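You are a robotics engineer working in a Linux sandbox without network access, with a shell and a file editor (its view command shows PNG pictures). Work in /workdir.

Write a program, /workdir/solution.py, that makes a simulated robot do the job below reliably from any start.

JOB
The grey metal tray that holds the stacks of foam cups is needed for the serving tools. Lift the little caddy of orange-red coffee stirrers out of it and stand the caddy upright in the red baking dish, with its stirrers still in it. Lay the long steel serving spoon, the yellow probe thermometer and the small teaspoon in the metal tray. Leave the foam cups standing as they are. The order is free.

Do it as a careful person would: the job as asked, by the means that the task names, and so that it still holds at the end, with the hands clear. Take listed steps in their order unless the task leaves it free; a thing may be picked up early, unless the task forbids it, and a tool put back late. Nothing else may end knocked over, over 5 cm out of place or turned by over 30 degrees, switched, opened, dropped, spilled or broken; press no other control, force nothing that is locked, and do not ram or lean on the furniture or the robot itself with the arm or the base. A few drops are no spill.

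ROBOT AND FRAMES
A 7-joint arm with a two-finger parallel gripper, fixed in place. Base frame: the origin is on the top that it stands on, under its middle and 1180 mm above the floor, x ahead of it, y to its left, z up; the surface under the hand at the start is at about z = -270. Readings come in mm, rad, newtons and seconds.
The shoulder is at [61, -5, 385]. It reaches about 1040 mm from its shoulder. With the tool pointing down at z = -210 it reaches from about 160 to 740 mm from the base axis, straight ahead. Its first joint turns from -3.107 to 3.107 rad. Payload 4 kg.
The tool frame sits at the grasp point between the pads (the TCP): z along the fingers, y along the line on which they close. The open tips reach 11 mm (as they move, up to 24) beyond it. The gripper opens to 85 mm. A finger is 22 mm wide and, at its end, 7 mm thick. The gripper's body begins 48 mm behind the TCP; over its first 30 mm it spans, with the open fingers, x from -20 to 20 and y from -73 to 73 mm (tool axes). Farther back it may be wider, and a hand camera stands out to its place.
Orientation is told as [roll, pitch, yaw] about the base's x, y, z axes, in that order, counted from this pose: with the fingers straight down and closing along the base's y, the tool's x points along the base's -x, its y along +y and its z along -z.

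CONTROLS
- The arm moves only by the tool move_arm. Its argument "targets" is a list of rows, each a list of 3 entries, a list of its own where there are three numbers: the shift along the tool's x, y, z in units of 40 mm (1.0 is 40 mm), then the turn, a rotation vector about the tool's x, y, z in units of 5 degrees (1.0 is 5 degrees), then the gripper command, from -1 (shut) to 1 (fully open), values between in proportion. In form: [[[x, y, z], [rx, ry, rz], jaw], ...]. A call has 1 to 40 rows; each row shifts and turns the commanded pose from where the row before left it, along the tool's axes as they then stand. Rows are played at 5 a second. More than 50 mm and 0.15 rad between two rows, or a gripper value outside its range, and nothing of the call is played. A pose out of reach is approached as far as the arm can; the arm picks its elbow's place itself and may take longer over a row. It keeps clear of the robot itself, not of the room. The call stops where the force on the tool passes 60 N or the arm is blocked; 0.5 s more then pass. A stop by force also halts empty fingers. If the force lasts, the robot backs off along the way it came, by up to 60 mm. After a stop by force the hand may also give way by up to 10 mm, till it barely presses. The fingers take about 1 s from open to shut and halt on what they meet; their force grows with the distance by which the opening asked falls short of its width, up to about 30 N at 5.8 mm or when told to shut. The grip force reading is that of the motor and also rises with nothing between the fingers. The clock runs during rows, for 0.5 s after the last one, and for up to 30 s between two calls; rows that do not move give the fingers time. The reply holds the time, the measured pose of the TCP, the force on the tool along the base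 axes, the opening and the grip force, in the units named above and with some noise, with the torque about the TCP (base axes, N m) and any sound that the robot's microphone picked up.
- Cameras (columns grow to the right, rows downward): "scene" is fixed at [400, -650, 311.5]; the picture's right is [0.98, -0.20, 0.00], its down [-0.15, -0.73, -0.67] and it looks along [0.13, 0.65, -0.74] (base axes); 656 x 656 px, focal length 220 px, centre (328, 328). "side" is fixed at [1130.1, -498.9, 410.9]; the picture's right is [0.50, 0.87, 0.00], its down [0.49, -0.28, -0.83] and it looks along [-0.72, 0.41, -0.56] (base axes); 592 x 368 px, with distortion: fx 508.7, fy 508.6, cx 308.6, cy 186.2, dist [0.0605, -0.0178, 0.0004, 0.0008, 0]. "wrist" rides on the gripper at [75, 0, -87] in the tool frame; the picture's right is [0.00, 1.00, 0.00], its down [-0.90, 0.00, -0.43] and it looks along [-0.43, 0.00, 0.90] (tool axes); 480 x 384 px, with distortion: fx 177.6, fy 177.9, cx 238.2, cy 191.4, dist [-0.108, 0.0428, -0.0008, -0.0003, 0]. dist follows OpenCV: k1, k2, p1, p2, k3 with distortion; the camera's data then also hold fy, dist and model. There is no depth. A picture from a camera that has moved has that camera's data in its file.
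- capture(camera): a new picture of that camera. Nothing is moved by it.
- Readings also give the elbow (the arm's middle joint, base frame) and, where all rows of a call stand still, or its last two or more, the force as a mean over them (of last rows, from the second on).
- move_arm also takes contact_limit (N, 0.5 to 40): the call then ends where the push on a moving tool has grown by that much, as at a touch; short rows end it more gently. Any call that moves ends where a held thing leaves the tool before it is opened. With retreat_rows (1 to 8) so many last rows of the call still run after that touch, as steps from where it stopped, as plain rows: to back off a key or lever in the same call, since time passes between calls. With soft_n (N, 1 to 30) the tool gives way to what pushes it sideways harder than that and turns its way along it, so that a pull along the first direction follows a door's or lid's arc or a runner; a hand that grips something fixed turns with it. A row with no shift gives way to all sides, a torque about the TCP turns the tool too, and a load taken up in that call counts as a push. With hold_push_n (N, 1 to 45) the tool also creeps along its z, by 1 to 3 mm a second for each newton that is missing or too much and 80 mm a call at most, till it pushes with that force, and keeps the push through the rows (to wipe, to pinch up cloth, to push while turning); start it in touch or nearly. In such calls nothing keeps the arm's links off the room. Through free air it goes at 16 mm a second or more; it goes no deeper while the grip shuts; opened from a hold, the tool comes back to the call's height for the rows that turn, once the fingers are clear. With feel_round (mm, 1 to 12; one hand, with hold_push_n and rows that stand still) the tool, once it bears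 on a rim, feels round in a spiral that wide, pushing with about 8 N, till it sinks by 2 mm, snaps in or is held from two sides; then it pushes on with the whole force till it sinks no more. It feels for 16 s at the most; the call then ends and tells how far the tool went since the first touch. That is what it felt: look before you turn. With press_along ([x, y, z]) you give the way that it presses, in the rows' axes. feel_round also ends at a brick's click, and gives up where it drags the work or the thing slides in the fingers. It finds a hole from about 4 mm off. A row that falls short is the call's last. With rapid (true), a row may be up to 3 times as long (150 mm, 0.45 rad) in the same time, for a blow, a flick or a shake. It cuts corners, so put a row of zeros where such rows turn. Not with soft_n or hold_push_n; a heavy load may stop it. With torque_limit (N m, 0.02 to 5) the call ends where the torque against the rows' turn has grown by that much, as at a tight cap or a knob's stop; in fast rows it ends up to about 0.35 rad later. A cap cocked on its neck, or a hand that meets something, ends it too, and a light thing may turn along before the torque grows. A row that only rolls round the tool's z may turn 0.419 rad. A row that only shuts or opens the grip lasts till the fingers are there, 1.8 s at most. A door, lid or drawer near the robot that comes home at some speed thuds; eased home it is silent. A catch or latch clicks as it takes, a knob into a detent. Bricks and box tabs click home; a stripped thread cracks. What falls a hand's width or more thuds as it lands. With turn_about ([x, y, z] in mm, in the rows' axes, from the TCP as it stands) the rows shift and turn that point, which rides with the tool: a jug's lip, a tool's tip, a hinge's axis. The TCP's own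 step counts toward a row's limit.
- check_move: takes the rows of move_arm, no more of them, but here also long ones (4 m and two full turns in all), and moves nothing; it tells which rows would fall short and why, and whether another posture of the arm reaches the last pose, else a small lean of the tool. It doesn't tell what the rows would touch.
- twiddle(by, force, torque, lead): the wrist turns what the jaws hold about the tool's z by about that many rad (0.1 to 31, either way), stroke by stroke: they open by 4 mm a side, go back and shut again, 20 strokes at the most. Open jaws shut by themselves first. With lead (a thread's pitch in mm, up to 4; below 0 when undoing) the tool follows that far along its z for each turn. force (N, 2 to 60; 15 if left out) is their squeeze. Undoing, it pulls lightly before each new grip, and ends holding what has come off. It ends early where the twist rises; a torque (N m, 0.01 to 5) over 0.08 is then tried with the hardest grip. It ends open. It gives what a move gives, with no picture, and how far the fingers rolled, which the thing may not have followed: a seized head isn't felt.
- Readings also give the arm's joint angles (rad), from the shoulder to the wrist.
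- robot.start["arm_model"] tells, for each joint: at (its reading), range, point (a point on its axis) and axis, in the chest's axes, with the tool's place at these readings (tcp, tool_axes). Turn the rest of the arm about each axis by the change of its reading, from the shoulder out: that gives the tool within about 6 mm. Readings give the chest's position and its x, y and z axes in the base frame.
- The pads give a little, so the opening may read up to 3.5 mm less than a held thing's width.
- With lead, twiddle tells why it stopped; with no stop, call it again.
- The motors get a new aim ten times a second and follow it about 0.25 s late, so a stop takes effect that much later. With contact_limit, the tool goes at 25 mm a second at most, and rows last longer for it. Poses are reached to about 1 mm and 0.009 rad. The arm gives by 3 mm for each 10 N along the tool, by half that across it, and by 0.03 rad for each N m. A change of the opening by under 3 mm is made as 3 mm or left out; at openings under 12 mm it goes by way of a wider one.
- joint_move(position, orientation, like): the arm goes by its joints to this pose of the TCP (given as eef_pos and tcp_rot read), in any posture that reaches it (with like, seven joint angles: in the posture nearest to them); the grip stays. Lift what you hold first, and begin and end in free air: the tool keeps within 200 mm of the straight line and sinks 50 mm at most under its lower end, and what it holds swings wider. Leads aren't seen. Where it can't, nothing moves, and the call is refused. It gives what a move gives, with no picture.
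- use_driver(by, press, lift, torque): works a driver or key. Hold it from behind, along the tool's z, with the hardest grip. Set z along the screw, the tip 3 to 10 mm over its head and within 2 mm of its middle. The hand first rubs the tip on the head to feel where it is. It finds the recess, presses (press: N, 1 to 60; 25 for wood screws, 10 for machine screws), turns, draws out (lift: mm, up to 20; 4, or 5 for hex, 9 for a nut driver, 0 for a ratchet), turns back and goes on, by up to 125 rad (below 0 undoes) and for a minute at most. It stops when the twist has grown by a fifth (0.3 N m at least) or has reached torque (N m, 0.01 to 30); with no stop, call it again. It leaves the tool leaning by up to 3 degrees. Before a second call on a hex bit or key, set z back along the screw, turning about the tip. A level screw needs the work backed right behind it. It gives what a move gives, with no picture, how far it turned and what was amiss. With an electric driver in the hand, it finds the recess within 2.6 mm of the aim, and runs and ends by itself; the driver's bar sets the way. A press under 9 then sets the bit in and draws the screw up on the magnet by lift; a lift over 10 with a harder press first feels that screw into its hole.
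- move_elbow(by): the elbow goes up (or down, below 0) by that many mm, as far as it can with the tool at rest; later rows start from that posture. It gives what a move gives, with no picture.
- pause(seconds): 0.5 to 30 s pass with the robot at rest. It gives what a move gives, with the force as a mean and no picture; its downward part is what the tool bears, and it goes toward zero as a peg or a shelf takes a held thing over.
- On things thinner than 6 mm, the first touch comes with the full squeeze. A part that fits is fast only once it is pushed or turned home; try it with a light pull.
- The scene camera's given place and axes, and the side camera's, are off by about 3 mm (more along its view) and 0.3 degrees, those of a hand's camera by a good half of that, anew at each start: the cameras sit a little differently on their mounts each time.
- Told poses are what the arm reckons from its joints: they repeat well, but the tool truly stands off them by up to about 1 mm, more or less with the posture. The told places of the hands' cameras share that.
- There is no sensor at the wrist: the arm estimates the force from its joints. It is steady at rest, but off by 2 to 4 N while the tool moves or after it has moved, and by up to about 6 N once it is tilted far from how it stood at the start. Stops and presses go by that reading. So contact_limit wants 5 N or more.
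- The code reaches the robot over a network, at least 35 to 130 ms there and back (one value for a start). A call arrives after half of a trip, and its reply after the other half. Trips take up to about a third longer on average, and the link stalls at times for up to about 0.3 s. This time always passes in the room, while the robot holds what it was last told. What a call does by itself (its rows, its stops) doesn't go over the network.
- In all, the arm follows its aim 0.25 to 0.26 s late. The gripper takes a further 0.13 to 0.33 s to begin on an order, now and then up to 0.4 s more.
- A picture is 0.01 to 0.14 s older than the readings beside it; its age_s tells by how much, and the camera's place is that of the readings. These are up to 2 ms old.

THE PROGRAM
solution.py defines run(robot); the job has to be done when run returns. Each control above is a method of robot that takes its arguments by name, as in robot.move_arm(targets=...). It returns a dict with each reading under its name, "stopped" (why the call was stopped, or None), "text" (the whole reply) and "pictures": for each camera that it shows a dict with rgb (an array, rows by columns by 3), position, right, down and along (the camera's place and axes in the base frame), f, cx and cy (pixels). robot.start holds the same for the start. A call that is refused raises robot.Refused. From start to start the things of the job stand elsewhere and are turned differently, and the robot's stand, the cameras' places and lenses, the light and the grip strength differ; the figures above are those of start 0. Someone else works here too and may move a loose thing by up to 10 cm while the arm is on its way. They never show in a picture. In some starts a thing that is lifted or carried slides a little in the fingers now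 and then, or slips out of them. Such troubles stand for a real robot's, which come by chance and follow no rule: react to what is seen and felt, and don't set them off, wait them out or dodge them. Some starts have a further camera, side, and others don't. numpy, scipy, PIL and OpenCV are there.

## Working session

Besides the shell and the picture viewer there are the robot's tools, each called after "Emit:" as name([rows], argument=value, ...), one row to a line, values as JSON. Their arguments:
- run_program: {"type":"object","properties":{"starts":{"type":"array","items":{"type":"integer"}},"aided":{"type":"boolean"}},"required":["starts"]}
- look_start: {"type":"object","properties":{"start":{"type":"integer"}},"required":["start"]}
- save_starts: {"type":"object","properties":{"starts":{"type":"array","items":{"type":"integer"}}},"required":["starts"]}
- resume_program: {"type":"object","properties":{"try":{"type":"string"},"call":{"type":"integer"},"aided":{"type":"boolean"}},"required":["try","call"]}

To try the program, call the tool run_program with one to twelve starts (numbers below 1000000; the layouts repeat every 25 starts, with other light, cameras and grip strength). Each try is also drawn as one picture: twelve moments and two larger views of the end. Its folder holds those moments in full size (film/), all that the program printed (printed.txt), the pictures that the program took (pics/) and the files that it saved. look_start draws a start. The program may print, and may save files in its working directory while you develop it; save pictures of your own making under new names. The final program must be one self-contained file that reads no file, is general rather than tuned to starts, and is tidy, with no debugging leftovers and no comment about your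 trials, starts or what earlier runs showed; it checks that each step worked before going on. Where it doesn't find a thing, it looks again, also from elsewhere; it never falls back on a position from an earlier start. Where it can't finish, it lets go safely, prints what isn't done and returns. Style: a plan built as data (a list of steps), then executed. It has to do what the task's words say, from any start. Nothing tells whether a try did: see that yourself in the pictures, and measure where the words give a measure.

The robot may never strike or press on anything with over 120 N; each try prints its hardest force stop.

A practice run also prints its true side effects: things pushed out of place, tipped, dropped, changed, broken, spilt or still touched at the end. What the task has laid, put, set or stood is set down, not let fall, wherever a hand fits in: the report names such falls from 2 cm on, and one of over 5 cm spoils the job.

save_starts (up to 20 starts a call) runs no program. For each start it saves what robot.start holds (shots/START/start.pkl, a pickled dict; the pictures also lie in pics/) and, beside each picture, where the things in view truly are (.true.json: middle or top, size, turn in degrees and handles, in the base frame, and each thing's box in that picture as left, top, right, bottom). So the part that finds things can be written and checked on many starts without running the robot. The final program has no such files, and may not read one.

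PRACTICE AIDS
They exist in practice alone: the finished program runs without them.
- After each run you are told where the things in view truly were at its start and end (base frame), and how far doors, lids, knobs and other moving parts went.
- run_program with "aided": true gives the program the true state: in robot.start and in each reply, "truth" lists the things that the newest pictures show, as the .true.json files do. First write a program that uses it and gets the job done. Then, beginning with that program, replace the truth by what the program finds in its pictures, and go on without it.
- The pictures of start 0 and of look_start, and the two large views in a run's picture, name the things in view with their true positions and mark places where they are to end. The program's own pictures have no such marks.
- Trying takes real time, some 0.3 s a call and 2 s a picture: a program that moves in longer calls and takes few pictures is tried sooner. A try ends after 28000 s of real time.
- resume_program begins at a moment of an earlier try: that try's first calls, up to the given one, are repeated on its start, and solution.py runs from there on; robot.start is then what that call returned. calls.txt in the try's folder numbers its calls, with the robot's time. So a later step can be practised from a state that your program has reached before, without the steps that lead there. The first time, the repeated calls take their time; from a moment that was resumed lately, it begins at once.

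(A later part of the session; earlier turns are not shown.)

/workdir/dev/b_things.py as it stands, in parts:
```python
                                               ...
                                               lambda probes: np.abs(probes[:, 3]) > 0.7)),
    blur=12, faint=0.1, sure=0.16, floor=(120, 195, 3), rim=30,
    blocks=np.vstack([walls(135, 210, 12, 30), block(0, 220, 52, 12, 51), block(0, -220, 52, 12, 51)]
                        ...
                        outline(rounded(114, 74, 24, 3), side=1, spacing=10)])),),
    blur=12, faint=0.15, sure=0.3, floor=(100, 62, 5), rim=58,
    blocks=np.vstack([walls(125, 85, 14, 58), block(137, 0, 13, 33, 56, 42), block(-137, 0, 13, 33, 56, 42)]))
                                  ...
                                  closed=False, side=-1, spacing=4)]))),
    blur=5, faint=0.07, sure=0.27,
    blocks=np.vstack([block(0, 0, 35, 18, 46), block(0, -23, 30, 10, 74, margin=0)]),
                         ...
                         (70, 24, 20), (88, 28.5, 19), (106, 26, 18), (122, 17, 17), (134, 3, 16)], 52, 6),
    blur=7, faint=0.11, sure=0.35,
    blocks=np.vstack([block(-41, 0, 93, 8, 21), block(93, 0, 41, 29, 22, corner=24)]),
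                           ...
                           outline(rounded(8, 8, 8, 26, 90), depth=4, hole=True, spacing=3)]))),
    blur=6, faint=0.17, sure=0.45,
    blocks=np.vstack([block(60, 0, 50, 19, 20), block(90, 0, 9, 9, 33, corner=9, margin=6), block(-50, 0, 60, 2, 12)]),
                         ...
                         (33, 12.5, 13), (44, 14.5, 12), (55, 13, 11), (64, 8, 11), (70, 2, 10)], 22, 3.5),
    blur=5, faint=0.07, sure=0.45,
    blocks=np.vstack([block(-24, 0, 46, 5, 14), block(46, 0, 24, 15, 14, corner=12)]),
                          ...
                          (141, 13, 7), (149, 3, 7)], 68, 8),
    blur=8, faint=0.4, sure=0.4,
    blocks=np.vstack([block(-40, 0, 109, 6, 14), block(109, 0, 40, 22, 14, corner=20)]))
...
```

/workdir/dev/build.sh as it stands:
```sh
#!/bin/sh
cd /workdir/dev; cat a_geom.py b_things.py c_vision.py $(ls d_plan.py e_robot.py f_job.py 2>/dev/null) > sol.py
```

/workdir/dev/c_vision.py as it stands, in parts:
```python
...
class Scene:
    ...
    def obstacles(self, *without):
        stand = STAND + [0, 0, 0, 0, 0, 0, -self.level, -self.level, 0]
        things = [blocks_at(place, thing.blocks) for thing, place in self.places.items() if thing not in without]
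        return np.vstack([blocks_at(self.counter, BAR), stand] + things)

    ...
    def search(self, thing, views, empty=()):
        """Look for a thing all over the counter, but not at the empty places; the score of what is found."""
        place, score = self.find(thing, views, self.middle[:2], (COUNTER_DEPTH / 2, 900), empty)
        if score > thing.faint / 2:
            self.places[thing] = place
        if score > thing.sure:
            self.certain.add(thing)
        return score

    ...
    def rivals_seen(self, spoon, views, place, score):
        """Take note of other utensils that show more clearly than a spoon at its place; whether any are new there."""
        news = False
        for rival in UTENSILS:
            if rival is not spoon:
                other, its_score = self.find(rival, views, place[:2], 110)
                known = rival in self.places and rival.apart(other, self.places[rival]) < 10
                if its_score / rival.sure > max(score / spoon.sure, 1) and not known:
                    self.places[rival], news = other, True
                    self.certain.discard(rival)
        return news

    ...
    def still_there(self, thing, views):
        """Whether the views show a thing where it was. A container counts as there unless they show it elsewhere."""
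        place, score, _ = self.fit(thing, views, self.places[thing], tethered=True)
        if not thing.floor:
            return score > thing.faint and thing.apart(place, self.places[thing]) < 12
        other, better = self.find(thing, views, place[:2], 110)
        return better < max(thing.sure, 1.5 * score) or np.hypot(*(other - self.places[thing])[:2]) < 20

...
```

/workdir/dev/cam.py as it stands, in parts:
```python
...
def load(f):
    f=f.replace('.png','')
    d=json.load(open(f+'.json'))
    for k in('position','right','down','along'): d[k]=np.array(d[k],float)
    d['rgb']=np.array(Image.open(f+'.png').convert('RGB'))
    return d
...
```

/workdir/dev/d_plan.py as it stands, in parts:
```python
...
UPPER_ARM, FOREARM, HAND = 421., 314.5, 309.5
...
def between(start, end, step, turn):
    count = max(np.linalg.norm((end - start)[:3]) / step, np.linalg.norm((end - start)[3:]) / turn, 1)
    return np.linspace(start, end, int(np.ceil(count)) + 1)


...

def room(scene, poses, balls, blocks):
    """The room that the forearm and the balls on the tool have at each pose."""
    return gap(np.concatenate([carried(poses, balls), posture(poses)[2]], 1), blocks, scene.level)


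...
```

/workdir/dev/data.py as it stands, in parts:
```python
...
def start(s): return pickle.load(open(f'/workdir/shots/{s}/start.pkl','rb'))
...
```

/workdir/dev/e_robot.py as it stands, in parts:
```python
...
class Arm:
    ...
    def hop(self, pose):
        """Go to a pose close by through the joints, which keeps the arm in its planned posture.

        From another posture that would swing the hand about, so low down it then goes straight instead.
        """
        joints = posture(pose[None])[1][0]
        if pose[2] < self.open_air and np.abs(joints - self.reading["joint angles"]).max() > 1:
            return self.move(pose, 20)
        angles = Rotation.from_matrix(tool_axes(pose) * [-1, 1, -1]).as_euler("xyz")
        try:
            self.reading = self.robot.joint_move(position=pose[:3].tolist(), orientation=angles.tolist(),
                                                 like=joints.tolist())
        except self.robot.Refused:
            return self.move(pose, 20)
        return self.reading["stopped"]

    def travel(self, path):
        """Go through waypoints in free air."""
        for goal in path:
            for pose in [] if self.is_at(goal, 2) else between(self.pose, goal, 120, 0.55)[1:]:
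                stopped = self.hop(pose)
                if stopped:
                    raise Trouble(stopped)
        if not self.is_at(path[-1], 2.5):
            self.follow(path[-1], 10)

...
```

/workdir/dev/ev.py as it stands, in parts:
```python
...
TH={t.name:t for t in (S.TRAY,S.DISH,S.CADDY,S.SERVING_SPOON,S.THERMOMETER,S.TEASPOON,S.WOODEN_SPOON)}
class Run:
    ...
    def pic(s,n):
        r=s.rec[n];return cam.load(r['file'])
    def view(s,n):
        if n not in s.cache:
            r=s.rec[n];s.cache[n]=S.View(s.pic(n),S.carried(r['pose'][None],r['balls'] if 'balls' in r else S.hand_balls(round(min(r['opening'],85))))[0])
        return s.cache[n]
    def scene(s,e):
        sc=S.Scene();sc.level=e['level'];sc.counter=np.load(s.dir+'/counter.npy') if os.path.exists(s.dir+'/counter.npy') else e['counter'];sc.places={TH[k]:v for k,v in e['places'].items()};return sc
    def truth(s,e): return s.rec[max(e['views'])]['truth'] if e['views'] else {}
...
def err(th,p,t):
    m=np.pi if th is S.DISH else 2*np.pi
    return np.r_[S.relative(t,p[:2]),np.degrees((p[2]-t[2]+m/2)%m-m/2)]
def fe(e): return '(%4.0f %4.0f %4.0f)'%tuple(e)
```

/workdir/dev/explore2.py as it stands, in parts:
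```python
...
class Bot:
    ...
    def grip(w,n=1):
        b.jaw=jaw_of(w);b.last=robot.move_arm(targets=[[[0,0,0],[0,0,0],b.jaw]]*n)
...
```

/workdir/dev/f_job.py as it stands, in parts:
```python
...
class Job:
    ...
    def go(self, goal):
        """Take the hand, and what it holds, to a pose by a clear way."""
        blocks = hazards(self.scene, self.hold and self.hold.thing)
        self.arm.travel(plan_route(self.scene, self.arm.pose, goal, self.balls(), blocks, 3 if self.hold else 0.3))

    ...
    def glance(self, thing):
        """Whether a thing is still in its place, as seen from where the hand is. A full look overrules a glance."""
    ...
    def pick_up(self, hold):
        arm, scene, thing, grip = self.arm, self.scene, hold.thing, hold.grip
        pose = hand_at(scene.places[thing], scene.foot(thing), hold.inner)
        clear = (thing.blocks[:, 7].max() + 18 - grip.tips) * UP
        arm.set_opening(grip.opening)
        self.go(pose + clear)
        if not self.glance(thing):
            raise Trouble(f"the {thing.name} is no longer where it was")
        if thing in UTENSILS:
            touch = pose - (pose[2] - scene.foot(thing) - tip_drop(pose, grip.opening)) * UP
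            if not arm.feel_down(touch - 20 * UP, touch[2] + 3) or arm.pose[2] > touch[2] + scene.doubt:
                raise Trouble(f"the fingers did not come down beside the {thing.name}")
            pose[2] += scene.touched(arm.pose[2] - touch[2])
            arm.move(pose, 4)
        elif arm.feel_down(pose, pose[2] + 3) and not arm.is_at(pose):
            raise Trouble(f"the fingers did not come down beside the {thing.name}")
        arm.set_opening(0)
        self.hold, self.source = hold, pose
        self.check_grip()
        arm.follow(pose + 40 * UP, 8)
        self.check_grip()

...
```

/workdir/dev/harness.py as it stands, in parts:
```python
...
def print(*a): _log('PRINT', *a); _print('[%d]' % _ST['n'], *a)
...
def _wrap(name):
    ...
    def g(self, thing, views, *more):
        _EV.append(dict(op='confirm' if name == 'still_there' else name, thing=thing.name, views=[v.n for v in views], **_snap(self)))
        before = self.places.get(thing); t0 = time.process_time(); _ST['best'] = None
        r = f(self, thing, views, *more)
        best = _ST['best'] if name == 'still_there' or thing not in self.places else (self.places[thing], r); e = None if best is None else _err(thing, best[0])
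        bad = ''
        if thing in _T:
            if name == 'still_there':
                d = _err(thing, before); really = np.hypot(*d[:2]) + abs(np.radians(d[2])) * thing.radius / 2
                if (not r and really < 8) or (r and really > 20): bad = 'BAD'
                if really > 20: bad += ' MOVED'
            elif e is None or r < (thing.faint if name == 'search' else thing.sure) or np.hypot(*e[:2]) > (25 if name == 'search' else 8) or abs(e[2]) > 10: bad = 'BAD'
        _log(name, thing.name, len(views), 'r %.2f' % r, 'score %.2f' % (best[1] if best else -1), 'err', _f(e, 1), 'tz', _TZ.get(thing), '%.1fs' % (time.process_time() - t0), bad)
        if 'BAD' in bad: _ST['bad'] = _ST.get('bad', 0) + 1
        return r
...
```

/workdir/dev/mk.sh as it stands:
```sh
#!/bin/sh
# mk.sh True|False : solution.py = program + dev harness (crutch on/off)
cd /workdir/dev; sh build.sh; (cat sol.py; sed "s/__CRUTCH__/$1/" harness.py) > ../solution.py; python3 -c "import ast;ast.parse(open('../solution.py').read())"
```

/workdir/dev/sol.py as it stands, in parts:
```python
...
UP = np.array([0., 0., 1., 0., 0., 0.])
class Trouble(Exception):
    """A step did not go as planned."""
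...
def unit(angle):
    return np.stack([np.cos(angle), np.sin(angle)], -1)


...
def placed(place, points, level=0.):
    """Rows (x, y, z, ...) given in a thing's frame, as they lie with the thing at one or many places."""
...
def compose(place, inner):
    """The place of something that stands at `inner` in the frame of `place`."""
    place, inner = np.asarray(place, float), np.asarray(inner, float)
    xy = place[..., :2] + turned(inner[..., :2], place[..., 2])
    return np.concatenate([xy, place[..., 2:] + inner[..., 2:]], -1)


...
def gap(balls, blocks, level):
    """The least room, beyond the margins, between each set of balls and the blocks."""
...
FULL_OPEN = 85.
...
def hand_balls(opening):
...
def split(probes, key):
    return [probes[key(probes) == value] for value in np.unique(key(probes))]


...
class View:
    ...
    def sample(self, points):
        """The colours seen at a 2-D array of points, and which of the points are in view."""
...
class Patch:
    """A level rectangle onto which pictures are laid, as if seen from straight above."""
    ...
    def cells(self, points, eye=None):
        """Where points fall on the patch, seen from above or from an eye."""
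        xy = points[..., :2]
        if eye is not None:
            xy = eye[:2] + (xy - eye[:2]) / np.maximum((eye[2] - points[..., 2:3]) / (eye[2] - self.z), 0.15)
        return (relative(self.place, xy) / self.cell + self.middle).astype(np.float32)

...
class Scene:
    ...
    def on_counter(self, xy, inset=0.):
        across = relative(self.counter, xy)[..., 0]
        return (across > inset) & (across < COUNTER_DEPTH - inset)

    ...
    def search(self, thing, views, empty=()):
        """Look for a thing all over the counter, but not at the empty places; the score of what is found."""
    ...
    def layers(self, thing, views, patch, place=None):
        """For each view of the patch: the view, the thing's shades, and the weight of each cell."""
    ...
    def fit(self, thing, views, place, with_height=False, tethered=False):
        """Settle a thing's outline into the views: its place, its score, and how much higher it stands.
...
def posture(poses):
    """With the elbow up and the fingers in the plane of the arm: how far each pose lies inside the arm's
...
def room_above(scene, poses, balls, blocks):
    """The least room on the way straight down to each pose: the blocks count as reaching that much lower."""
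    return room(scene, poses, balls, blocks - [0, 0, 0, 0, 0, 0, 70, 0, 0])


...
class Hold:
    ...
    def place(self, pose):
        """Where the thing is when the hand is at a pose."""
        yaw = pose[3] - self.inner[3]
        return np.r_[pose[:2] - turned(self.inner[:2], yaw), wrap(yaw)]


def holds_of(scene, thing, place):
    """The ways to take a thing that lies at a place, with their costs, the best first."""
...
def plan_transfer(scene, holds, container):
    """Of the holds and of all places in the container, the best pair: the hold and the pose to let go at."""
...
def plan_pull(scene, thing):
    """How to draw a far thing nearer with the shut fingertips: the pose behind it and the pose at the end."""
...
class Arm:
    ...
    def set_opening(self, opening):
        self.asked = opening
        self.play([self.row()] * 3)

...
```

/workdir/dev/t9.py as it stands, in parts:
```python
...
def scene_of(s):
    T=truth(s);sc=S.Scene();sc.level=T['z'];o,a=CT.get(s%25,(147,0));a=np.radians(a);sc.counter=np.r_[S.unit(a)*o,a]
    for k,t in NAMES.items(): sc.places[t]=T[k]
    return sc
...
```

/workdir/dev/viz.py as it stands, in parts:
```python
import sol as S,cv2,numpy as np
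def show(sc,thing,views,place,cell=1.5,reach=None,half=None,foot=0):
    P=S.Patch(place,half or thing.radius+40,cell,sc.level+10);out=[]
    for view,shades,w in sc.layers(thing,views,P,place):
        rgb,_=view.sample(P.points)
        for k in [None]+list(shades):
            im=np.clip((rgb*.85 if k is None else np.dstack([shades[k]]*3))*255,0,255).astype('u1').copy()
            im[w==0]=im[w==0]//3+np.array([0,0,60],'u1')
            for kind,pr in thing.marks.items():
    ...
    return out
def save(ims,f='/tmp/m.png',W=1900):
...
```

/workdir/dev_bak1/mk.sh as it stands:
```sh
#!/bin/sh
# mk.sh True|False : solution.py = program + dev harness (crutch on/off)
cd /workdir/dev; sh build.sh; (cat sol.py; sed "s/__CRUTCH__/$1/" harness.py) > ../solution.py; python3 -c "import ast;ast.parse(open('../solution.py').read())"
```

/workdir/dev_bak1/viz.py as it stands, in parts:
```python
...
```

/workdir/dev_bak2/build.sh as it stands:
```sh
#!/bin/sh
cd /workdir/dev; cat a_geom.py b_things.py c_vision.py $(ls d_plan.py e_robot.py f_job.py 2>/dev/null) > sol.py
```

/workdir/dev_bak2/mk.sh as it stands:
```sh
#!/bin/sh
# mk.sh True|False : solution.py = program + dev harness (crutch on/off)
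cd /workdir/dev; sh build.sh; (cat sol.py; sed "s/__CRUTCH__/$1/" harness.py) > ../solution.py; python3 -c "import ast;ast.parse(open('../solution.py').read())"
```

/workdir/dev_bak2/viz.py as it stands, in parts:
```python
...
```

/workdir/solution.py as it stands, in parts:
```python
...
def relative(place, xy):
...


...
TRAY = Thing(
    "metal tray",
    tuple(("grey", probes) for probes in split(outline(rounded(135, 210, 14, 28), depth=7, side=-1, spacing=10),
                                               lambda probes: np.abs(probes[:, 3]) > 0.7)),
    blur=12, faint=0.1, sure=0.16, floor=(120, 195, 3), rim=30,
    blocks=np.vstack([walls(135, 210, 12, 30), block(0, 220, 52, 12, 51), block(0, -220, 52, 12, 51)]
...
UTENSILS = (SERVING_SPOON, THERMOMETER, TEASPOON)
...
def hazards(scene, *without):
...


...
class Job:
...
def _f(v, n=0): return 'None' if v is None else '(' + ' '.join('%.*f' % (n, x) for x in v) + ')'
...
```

```bash
cd /workdir/dev; ls ../shots | head -3; cat > dip.py <<'E'
import pickle,glob,re,sys,numpy as np,sol as S
from scipy.spatial.transform import Rotation as Ro
st=pickle.load(open(sorted(glob.glob('../shots/*/start.pkl'))[0],'rb'));M=st['arm_model']
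J=M['joints'] if 'joints' in M else None
def fk(q):
    p=np.array(M['tcp'],float)
    for j,a in list(zip(J,q))[::-1]:
        p=Ro.from_rotvec(np.array(j['axis'])*(a-j['at'])).apply(p-j['point'])+j['point']
    return p+st['chest position']
out=[]
for f in sorted(sum([glob.glob(f'../runs/{p}/log.txt') for p in sys.argv[1].split(',')],[])):
    prev=None;level=None
    for l in open(f):
        m=re.search(r'level (-?[\d.]+)',l)
        if m: level=float(m[1])
        m=re.match(r'\[(\d+) .*?\] (hop|move) [^(]*\(([^)]*)\)\(([^)]*)\)',l)
        if not m: continue
        pose=np.array((m[3]+' '+m[4]).split(),float)
        if m[2]=='hop' and prev is not None and level is not None and 'OFF' not in l:
            qa,qb=S.posture(np.array([prev,pose]))[1];a,b=fk(qa),fk(qb);dev=fk((qa+qb)/2)-(a+b)/2
            out.append((dev[2],np.hypot(*dev[:2]),min(prev[2],pose[2])-level,np.abs(qa-qb).max(),f[8:20],m[1]))
        prev=pose
low=[o for o in out if o[2]<110]
print(len(out),len(low),np.percentile([o[0] for o in low],[0,1,5,25,50,75,95,100]).round(),np.percentile([o[1] for o in low],[50,75,95,99,100]).round())
for o in sorted(low)[:14]: print('%.0f side %.0f height %.0f dq %.2f %s %s'%o)
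print([o for o in out if '014_start146' in o[4] and o[5]=='217'])
E
python3 -c "
import pickle,glob
st=pickle.load(open(sorted(glob.glob('../shots/*/start.pkl'))[0],'rb'));print(str(st['arm_model'])[:500])"; python3 dip.py '013*,014*'
```

```text
0
1
10
{'at': [0.22864, 0.82345, 0.60685, 1.81828, -0.68557, 0.72222, -2.37853], 'range': [[-3.05433, 3.05433], [-2.19911, 2.19911], [-3.05433, 3.05433], [0.03491, 2.53073], [-3.05433, 3.05433], [-2.04204, 2.04204], [-3.05433, 3.05433]], 'point': [[60.0, 0.0, -128.3], [61.2, -5.2, 0.0], [213.0, 23.5, 143.0], [364.5, 64.2, 283.4], [465.2, -25.3, 124.3], [516.0, -73.6, 44.7], [516.0, -73.4, -122.7]], 'axis': [[0.0, 0.0, 1.0], [-0.2267, 0.974, 0.0], [-0.7144, -0.1663, -0.6797], [0.1914, 0.8879, -0.4183], Traceback (most recent call last):
  File "/workdir/dev/dip.py", line 20, in <module>
    qa,qb=S.posture(np.array([prev,pose]))[1];a,b=fk(qa),fk(qb);dev=fk((qa+qb)/2)-(a+b)/2
                                                  ~~^^^^
  File "/workdir/dev/dip.py", line 7, in fk
    for j,a in list(zip(J,q))[::-1]:
                    ~~~^^^^^
TypeError: 'NoneType' object is not iterable
```

```bash
cd /workdir/dev; python3 - <<'E'
s=open('dip.py').read()
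s=s.replace("J=M['joints'] if 'joints' in M else None","J=[dict(at=a,point=np.array(p),axis=x) for a,p,x in zip(M['at'],M['point'],M['axis'])]")
open('dip.py','w').write(s)
E
python3 dip.py '013*,014*'
```

```text
1833 531 [-24.  -5.  -4.  -1.  -0.  -0.   0.   2.] [ 2.  3.  6. 12. 28.]
-24 side 28 height 68 dq 0.91 014_start146 217
-16 side 13 height 91 dq 0.81 014_start153 155
-10 side 15 height 78 dq 0.45 013_start138 117
-8 side 7 height 59 dq 0.67 014_start157 139
-7 side 9 height 76 dq 0.71 013_start135 95
-6 side 6 height 80 dq 0.56 014_start157 113
-5 side 3 height 85 dq 0.62 013_start146 79
-5 side 6 height 92 dq 0.59 014_start146 146
-5 side 1 height 103 dq 0.60 013_start146 78
-5 side 10 height 100 dq 0.66 013_start139 140
-5 side 4 height 79 dq 0.58 013_start126 88
-5 side 15 height 78 dq 0.73 013_start135 102
-5 side 7 height 81 dq 0.49 014_start146 184
-5 side 4 height 66 dq 0.50 014_start159 111
[(np.float64(-23.897511556948302), np.float64(27.78566747411054), np.float64(67.8), np.float64(0.9100944438950069), '014_start146', '217')]
```

```bash
cd /workdir/dev; python3 - <<'E'
def sub(f,pairs):
    s=open(f).read()
    for a,b in pairs:
        assert s.count(a)==1,(f,a,s.count(a))
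        s=s.replace(a,b)
    open(f,'w').write(s)
sub('d_plan.py',[
('''def room(scene, poses, balls, blocks):
''','''def sway(start, end):
    """How far the TCP leaves the straight line while the joints go from one posture to another."""
    joints = np.array([start, np.add(start, end) / 2, end])
    axes, places = Rotation.identity(), 0
    for length, angles in zip((UPPER_ARM, FOREARM, HAND), np.split(joints[:, :6] * [1, 1, -1, 1, -1, 1], 3, 1)):
        axes = axes * Rotation.from_euler("ZY", angles)
        places = places + axes.apply((0, 0, length))
    return np.linalg.norm(places[1] - (places[0] + places[2]) / 2)


def hops(start, end):
    """Poses that lead from one pose to another, so close together that the joints can take the hand along."""
    for count in range(len(between(start, end, 120, 0.55)), len(between(start, end, 20, 0.1)) + 1):
        poses = np.linspace(start, end, count)
        joints = posture(poses)[1]
        if max(map(sway, joints, joints[1:])) < 6:
            break
    return poses[1:]


def room(scene, poses, balls, blocks):
''')])
sub('e_robot.py',[
('''        if pose[2] < self.open_air and np.abs(joints - self.reading["joint angles"]).max() > 1:
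''','''        if pose[2] < self.open_air and sway(self.reading["joint angles"], joints) > 10:
'''),
("between(self.pose, goal, 120, 0.55)[1:]:","hops(self.pose, goal):"),
])
E
sh build.sh; cat > dip2.py <<'E'
exec(open('dip.py').read().split('out=[]')[0])
out=[]
for f in sorted(sum([glob.glob(f'../runs/{p}/log.txt') for p in sys.argv[1].split(',')],[])):
    prev=None;level=None
    for l in open(f):
        m=re.search(r'level (-?[\d.]+)',l)
        if m: level=float(m[1])
        m=re.match(r'\[(\d+) .*?\] (hop|move) [^(]*\(([^)]*)\)\(([^)]*)\).* q \(([^)]*)\)',l)
        if not m: continue
        pose=np.array((m[3]+' '+m[4]).split(),float);q=np.array(m[5].split(),float)
        if m[2]=='hop' and prev is not None and level is not None:
            qa,qb=S.posture(np.array([prev,pose]))[1];dev=np.linalg.norm(fk((qa+qb)/2)-(fk(qa)+fk(qb))/2)
            out.append((dev,S.sway(qa,qb),S.sway(pq,q),np.linalg.norm(fk((pq+q)/2)-(fk(pq)+fk(q))/2),len(S.hops(prev,pose)),pose[2]-level,pk=='move'))
        prev,pq,pk=pose,q,m[2]
A=np.array(out);print(np.abs(A[:,0]-A[:,1]).max(),np.abs(A[:,2]-A[:,3]).max(),np.bincount(A[:,4].astype(int)))
B=A[(A[:,6]>0)&(A[:,5]<410)];print(len(B),np.percentile(B[:,2]-B[:,1],[50,90,99,100]).round(1))
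E
python3 dip2.py '013*,014*'
```

```text
0.6982540308173348 1.0584889936517765 [   0 1706  123    4    2]
315 [0.6 1.9 4.  5.9]
```

```bash
cd /workdir/dev; grep -h "still_there serv" ../runs/01[34]*/log.txt | awk '{print $10}' | sort -n | tr '\n' ' '; echo; grep -h "still_there tea" ../runs/01[34]*/log.txt | awk '{print $9}' | sort -n | tr '\n' ' '; echo; cat > x3.py <<'E'
from ev import *
import viz,cv2,sys
ims=[]
for arg in sys.argv[1:]:
    name,key,k=arg.split(':');th=[t for kk,t in TH.items() if key in kk][0]
    R=Run(name);e=[e for e in R.ev if e['op']=='confirm' and e['thing']==th.name][int(k)];sc=R.scene(e);n=e['views'][0];v=R.view(n);F=sc.places[th]
    P=S.Patch(F,(220,80),1,sc.level+10);L=sc.layers(th,[v],S.Patch((*F[:2],sc.counter[2]),220,1,sc.level+10))
    rgb,seen=v.sample(P.points);rgb=np.clip(rgb*220,0,255).astype('u1');m=rgb.copy();m[~seen]=(0,0,90)
    for u,w in P.cells(S.placed(F,np.vstack([p for _,p in th.marks])[:,:3],sc.level),v.place): cv2.circle(m,(int(u),int(w)),1,(255,0,255),-1)
    ims.append(np.hstack([R.pic(n)['rgb'][:322],np.vstack([rgb,m])]))
    print(arg,fe(err(th,F,R.truth(e)[th.name])),[round(sc.fit(th,[v],S.compose(F,(d,0,0)),tethered=True)[1],2) for d in(-90,-60,-30,0,30,60,90)])
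viz.save(ims,W=1900)
E
rm -f /tmp/m.png; python3 x3.py 014_start171:serv:0 014_start171:serv:1 014_start161:tea:0 014_start161:tea:1 014_start150:serv:0 014_start158:serv:0
```

```text
0.00 0.00 0.03 0.06 0.07 0.09 0.12 0.14 0.14 0.16 0.16 0.18 0.18 0.22 0.25 0.30 0.30 0.34 0.35 0.43 0.44 0.45 0.47 0.47 0.48 0.48 0.49 
0.07 0.09 0.09 0.09 0.11 0.11 0.12 0.12 0.13 0.13 0.13 0.14 0.14 0.15 0.15 0.16 0.23 0.24 0.32 0.35 0.36 0.38 0.42 0.42 0.43 0.47 0.47 
014_start171:serv:0 ( -55   -1    0) [0.06, 0.06, 0.11, 0.14, 0.28, 0.36, 0.12]
014_start171:serv:1 (   4    0   -1) [0.07, 0.1, 0.08, 0.09, 0.09, 0.09, 0.08]
014_start161:tea:0 ( -56   -4   -0) [0.02, 0.09, 0.14, 0.07, 0.07, 0.09, 0.02]
014_start161:tea:1 (   2   -0   -1) [0.17, 0.18, 0.2, 0.13, 0.1, 0.08, 0.02]
014_start150:serv:0 (   4   -2    0) [0.04, 0.12, 0.25, 0.49, 0.23, 0.13, 0.08]
014_start158:serv:0 (   1   -1   -0) [0.12, 0.15, 0.13, 0.18, 0.12, 0.11, 0.11]
```

View /tmp/m.png

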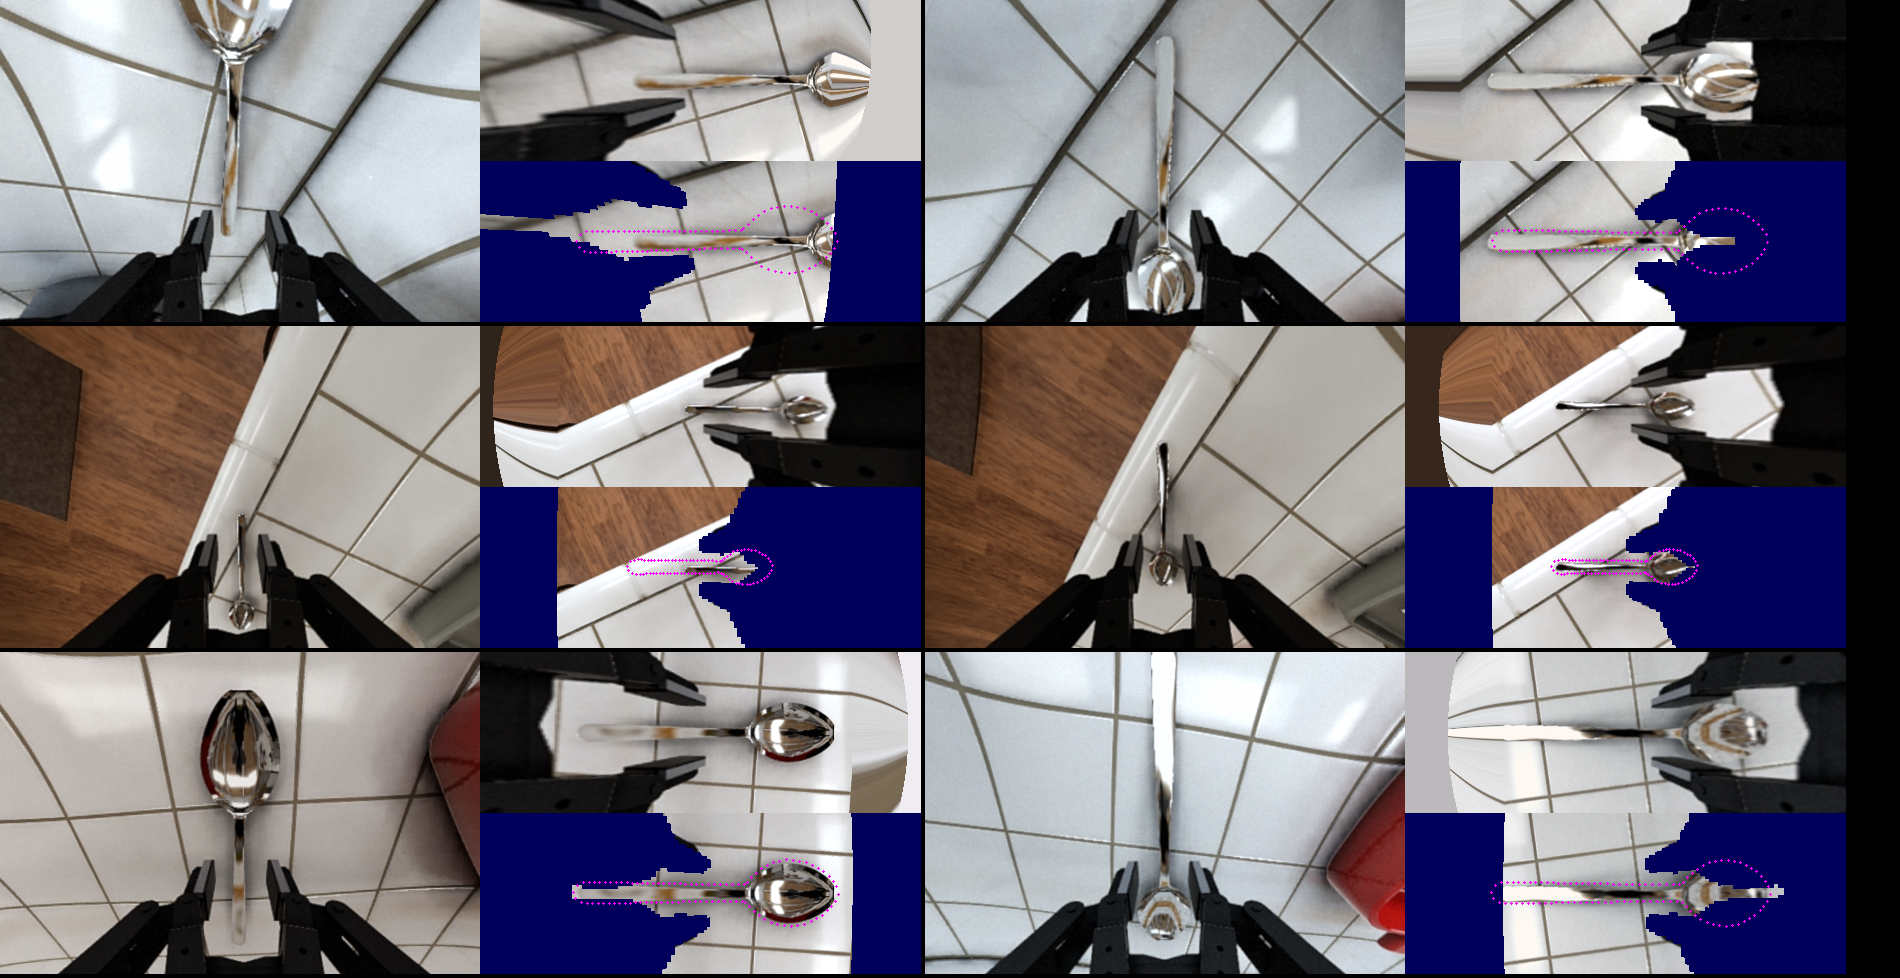

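```bash
cd /workdir/dev; grep -h "still_there probe" ../runs/01[1234]*/log.txt | grep -v MOVED| awk '{print $9}' | sort -n | head -8| tr '\n' ' '; echo; grep -h "still_there stirr" ../runs/01[1234]*/log.txt | grep -v MOVED| awk '{print $10}' | sort -n | head -8| tr '\n' ' '; echo;  grep -h "still_there probe" ../runs/01[1234]*/log.txt | grep -v MOVED| awk '{print $10}' | sort -n | head -8| tr '\n' ' '; cat t9.py; cat > ed.py <<'E'
def sub(f,pairs):
    s=open(f).read()
    for a,b in pairs:
        assert s.count(a)==1,(f,a,s.count(a))
        s=s.replace(a,b)
    open(f,'w').write(s)
E
python3 - <<'E'
from ed import sub
sub('b_things.py',[('faint=0.1, sure=0.16','faint=0.05, sure=0.16'),('faint=0.15, sure=0.3,','faint=0.075, sure=0.3,'),('faint=0.07, sure=0.27','faint=0.035, sure=0.27'),
('faint=0.11, sure=0.35','faint=0.055, sure=0.35'),('faint=0.17, sure=0.45','faint=0.085, sure=0.45'),('faint=0.07, sure=0.45','faint=0.035, sure=0.45'),('faint=0.4, sure=0.4','faint=0.2, sure=0.4')])
sub('c_vision.py',[('score > thing.faint / 2:','score > thing.faint:'),
('return score > thing.faint and thing.apart','return score > 0.6 * thing.sure and thing.apart'),
('''                    self.certain.discard(rival)
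''','''                    self.certain.add(rival)
''')])
sub('f_job.py',[
('''        clear = (thing.blocks[:, 7].max() + 18 - grip.tips) * UP
        arm.set_opening(grip.opening)
        self.go(pose + clear)
        if not self.glance(thing):
            raise Trouble(f"the {thing.name} is no longer where it was")
''','''        above = pose + (thing.blocks[:, 7].max() + 18 - grip.tips) * UP
        roomy = room_above(scene, above[None], hand_balls(FULL_OPEN), scene.obstacles(thing))[0] > 3
        arm.set_opening(FULL_OPEN if roomy else grip.opening)   # open fingers hide less of the thing
        self.go(above)
        if not self.glance(thing):
            raise Trouble(f"the {thing.name} does not show where it was")
        arm.set_opening(grip.opening)
''')])
sub('harness.py',[("r < (thing.faint if name","r < (2 * thing.faint if name")])
E
sh build.sh
```

```text
score score score score score score score score 
0.28 0.30 0.32 0.33 0.33 0.34 0.34 0.35 
0.50 0.50 0.51 0.52 0.52 0.52 0.53 0.54 # offline planner test with true places
import sol as S;from data import *
import time,sys
NAMES={'caddy':S.CADDY,'tray':S.TRAY,'dish':S.DISH,'spoon':S.SERVING_SPOON,'thermometer':S.THERMOMETER,'teaspoon':S.TEASPOON}
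CT={1:(-204,90),4:(-204,90),10:(-206,135),21:(-206,135),16:(147,45),20:(147,45)}
def scene_of(s):
    T=truth(s);sc=S.Scene();sc.level=T['z'];o,a=CT.get(s%25,(147,0));a=np.radians(a);sc.counter=np.r_[S.unit(a)*o,a]
    for k,t in NAMES.items(): sc.places[t]=T[k]
    return sc
if __name__=='__main__':
  for s in map(int,sys.argv[1:]) if sys.argv[1:] else range(25):
    sc=scene_of(s);line=f'{s:2d}';t0=time.time()
    for th,co in ((S.CADDY,S.DISH),(S.SERVING_SPOON,S.TRAY),(S.THERMOMETER,S.TRAY),(S.TEASPOON,S.TRAY)):
      line+=' |'
      for k in range(5):
        H=S.holds_of(sc,th,sc.places[th]);P=S.plan_transfer(sc,H,co)
        if P: break
        try: h,e,m=S.plan_pull(sc,th)
        except S.Trouble: line+=' NOPULL(%d)'%len(H);break
        line+=' pull%.1f'%h[4];sc.places[th]=m
      if not P: line+=' FAIL';continue
      hold,pose=P;g=S.hand_at(sc.places[th],sc.foot(th),hold.inner)
      try: r=S.plan_route(sc,g,pose+50*S.UP,hold.balls,S.hazards(sc,th),3);rs='v%d z%.0f'%(len(r)-3,r[0][2]-sc.level)
      except S.Trouble: rs='NOROUTE'
      sc.places[th]=hold.place(pose);q=S.relative(sc.places[co],sc.places[th][:2])
      line+=' %s f%d l%.1f r%.2f>(%.0f,%.0f,%.0f) %s'%(th.grips.index(hold.grip),hold.inner[3]>2,hold.inner[4],hold.inner[5],*q,np.degrees(S.wrap(sc.places[th][2]-sc.places[co][2])),rs)
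    print(line,'%.0fs'%(time.time()-t0),flush=True)
```

```bash
cd /workdir/dev; cat > t13.py <<'E'
# Monte Carlo: is there a plan after a thing was moved?
import os;os.environ['OMP_NUM_THREADS']=os.environ['OPENBLAS_NUM_THREADS']='1'
from t9 import *
import multiprocessing as mp,pickle
def one(s):
    rng=np.random.default_rng(s);sc=scene_of(s);out=[]
    for th,co in ((S.CADDY,S.DISH),(S.SERVING_SPOON,S.TRAY),(S.THERMOMETER,S.TRAY),(S.TEASPOON,S.TRAY)):
        home=sc.places[th]
        def solve():
            for k in range(4):
                H=S.holds_of(sc,th,sc.places[th]);P=S.plan_transfer(sc,H,co)
                if P: return P,k,len(H)
                try: sc.places[th]=S.plan_pull(sc,th)[2]
                except S.Trouble: break
            return None,k,len(H)
        n=0
        while th is not S.CADDY and n<int(sys.argv[1]):
            p=home+np.r_[S.unit(rng.uniform(0,6.283))*rng.uniform(45,100),rng.uniform(-.3,.3)]
            g=S.gap(S.placed(p,th.balls,sc.level)[None],sc.obstacles(th),sc.level)[0]
            if g<0 or not sc.on_counter(S.placed(p,th.balls)[:,:2],-10).all(): continue
            n+=1;sc.places[th]=p;P,k,h=solve();out.append((s,th.name,p,g,P is not None,k,h,dict((t.name,q) for t,q in sc.places.items())))
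        sc.places[th]=home;P,_,_=solve();sc.places[th]=P[0].place(P[1])
    return out
if __name__=='__main__':
    with mp.Pool(2) as pool: A=sum(pool.map(one,range(25),1),[])
    pickle.dump(A,open('/tmp/t13.pkl','wb'))
    print(len(A),'pulled',sum(a[4] and a[5]>0 for a in A),'failed',sum(not a[4] for a in A))
    for a in A:
        if not a[4]: print(a[0],a[1],np.round(a[2]*[1,1,57.3]),'gap %.0f pulls %d holds %d r %.0f'%(a[3],a[5],a[6],np.hypot(a[2][0]-60,a[2][1])))
E
time python3 t13.py 6
```

```text
450 pulled 6 failed 11
3 probe thermometer [ 688. -536.   89.] gap 130 pulls 0 holds 0 r 825
10 probe thermometer [483. 899. -14.] gap 84 pulls 0 holds 0 r 993
10 probe thermometer [455. 874.   8.] gap 110 pulls 0 holds 0 r 960
10 probe thermometer [460. 870.  -9.] gap 85 pulls 0 holds 0 r 958
11 probe thermometer [ 479. -195.  -84.] gap 3 pulls 0 holds 0 r 462
13 probe thermometer [ 676. -500. -115.] gap 121 pulls 0 holds 0 r 793
13 probe thermometer [ 651. -499. -120.] gap 124 pulls 0 holds 0 r 773
13 probe thermometer [ 693. -486. -112.] gap 107 pulls 0 holds 0 r 798
19 probe thermometer [ 495. -199.   93.] gap 0 pulls 0 holds 0 r 478
21 serving spoon [291.  67.  50.] gap 13 pulls 0 holds 0 r 240
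21 serving spoon [270.  63.  44.] gap 15 pulls 0 holds 0 r 220
real	2m11.787s
user	4m10.119s
sys	0m3.736s
```

```bash
cd /workdir/dev; cat > drop.py <<'E'

# ======================= DEV: staged drops at the rim =======================
_put, _dropped = Job.put_in, set()
def put_in(self, container, pose):
    th = self.hold.thing
    if th in UTENSILS and th not in _dropped:
        _dropped.add(th); rng = np.random.default_rng(int(abs(self.source[0]) * 1000))
        line = between(self.source, pose, 3, 0.05); tray = self.scene.places[TRAY]
        out = np.array([(np.abs(relative(tray, self.hold.place(p)[:2])) - (135, 210)).max() for p in line])
        p = line[np.abs(out - rng.uniform(-25, 45)).argmin()].copy(); p[2] = pose[2] + 50
        if room(self.scene, p[None], self.hold.balls, hazards(self.scene, th))[0] > 3:
            self.go(p); self.arm.set_opening(self.hold.release); self.arm.set_opening(0)
            raise Trouble('STAGED DROP %s' % _f(relative(tray, self.hold.place(p)[:2])))
    return _put(self, container, pose)
Job.put_in = put_in
E
sh mk.sh False; cat drop.py >> ../solution.py
```

```text
(no output)
```

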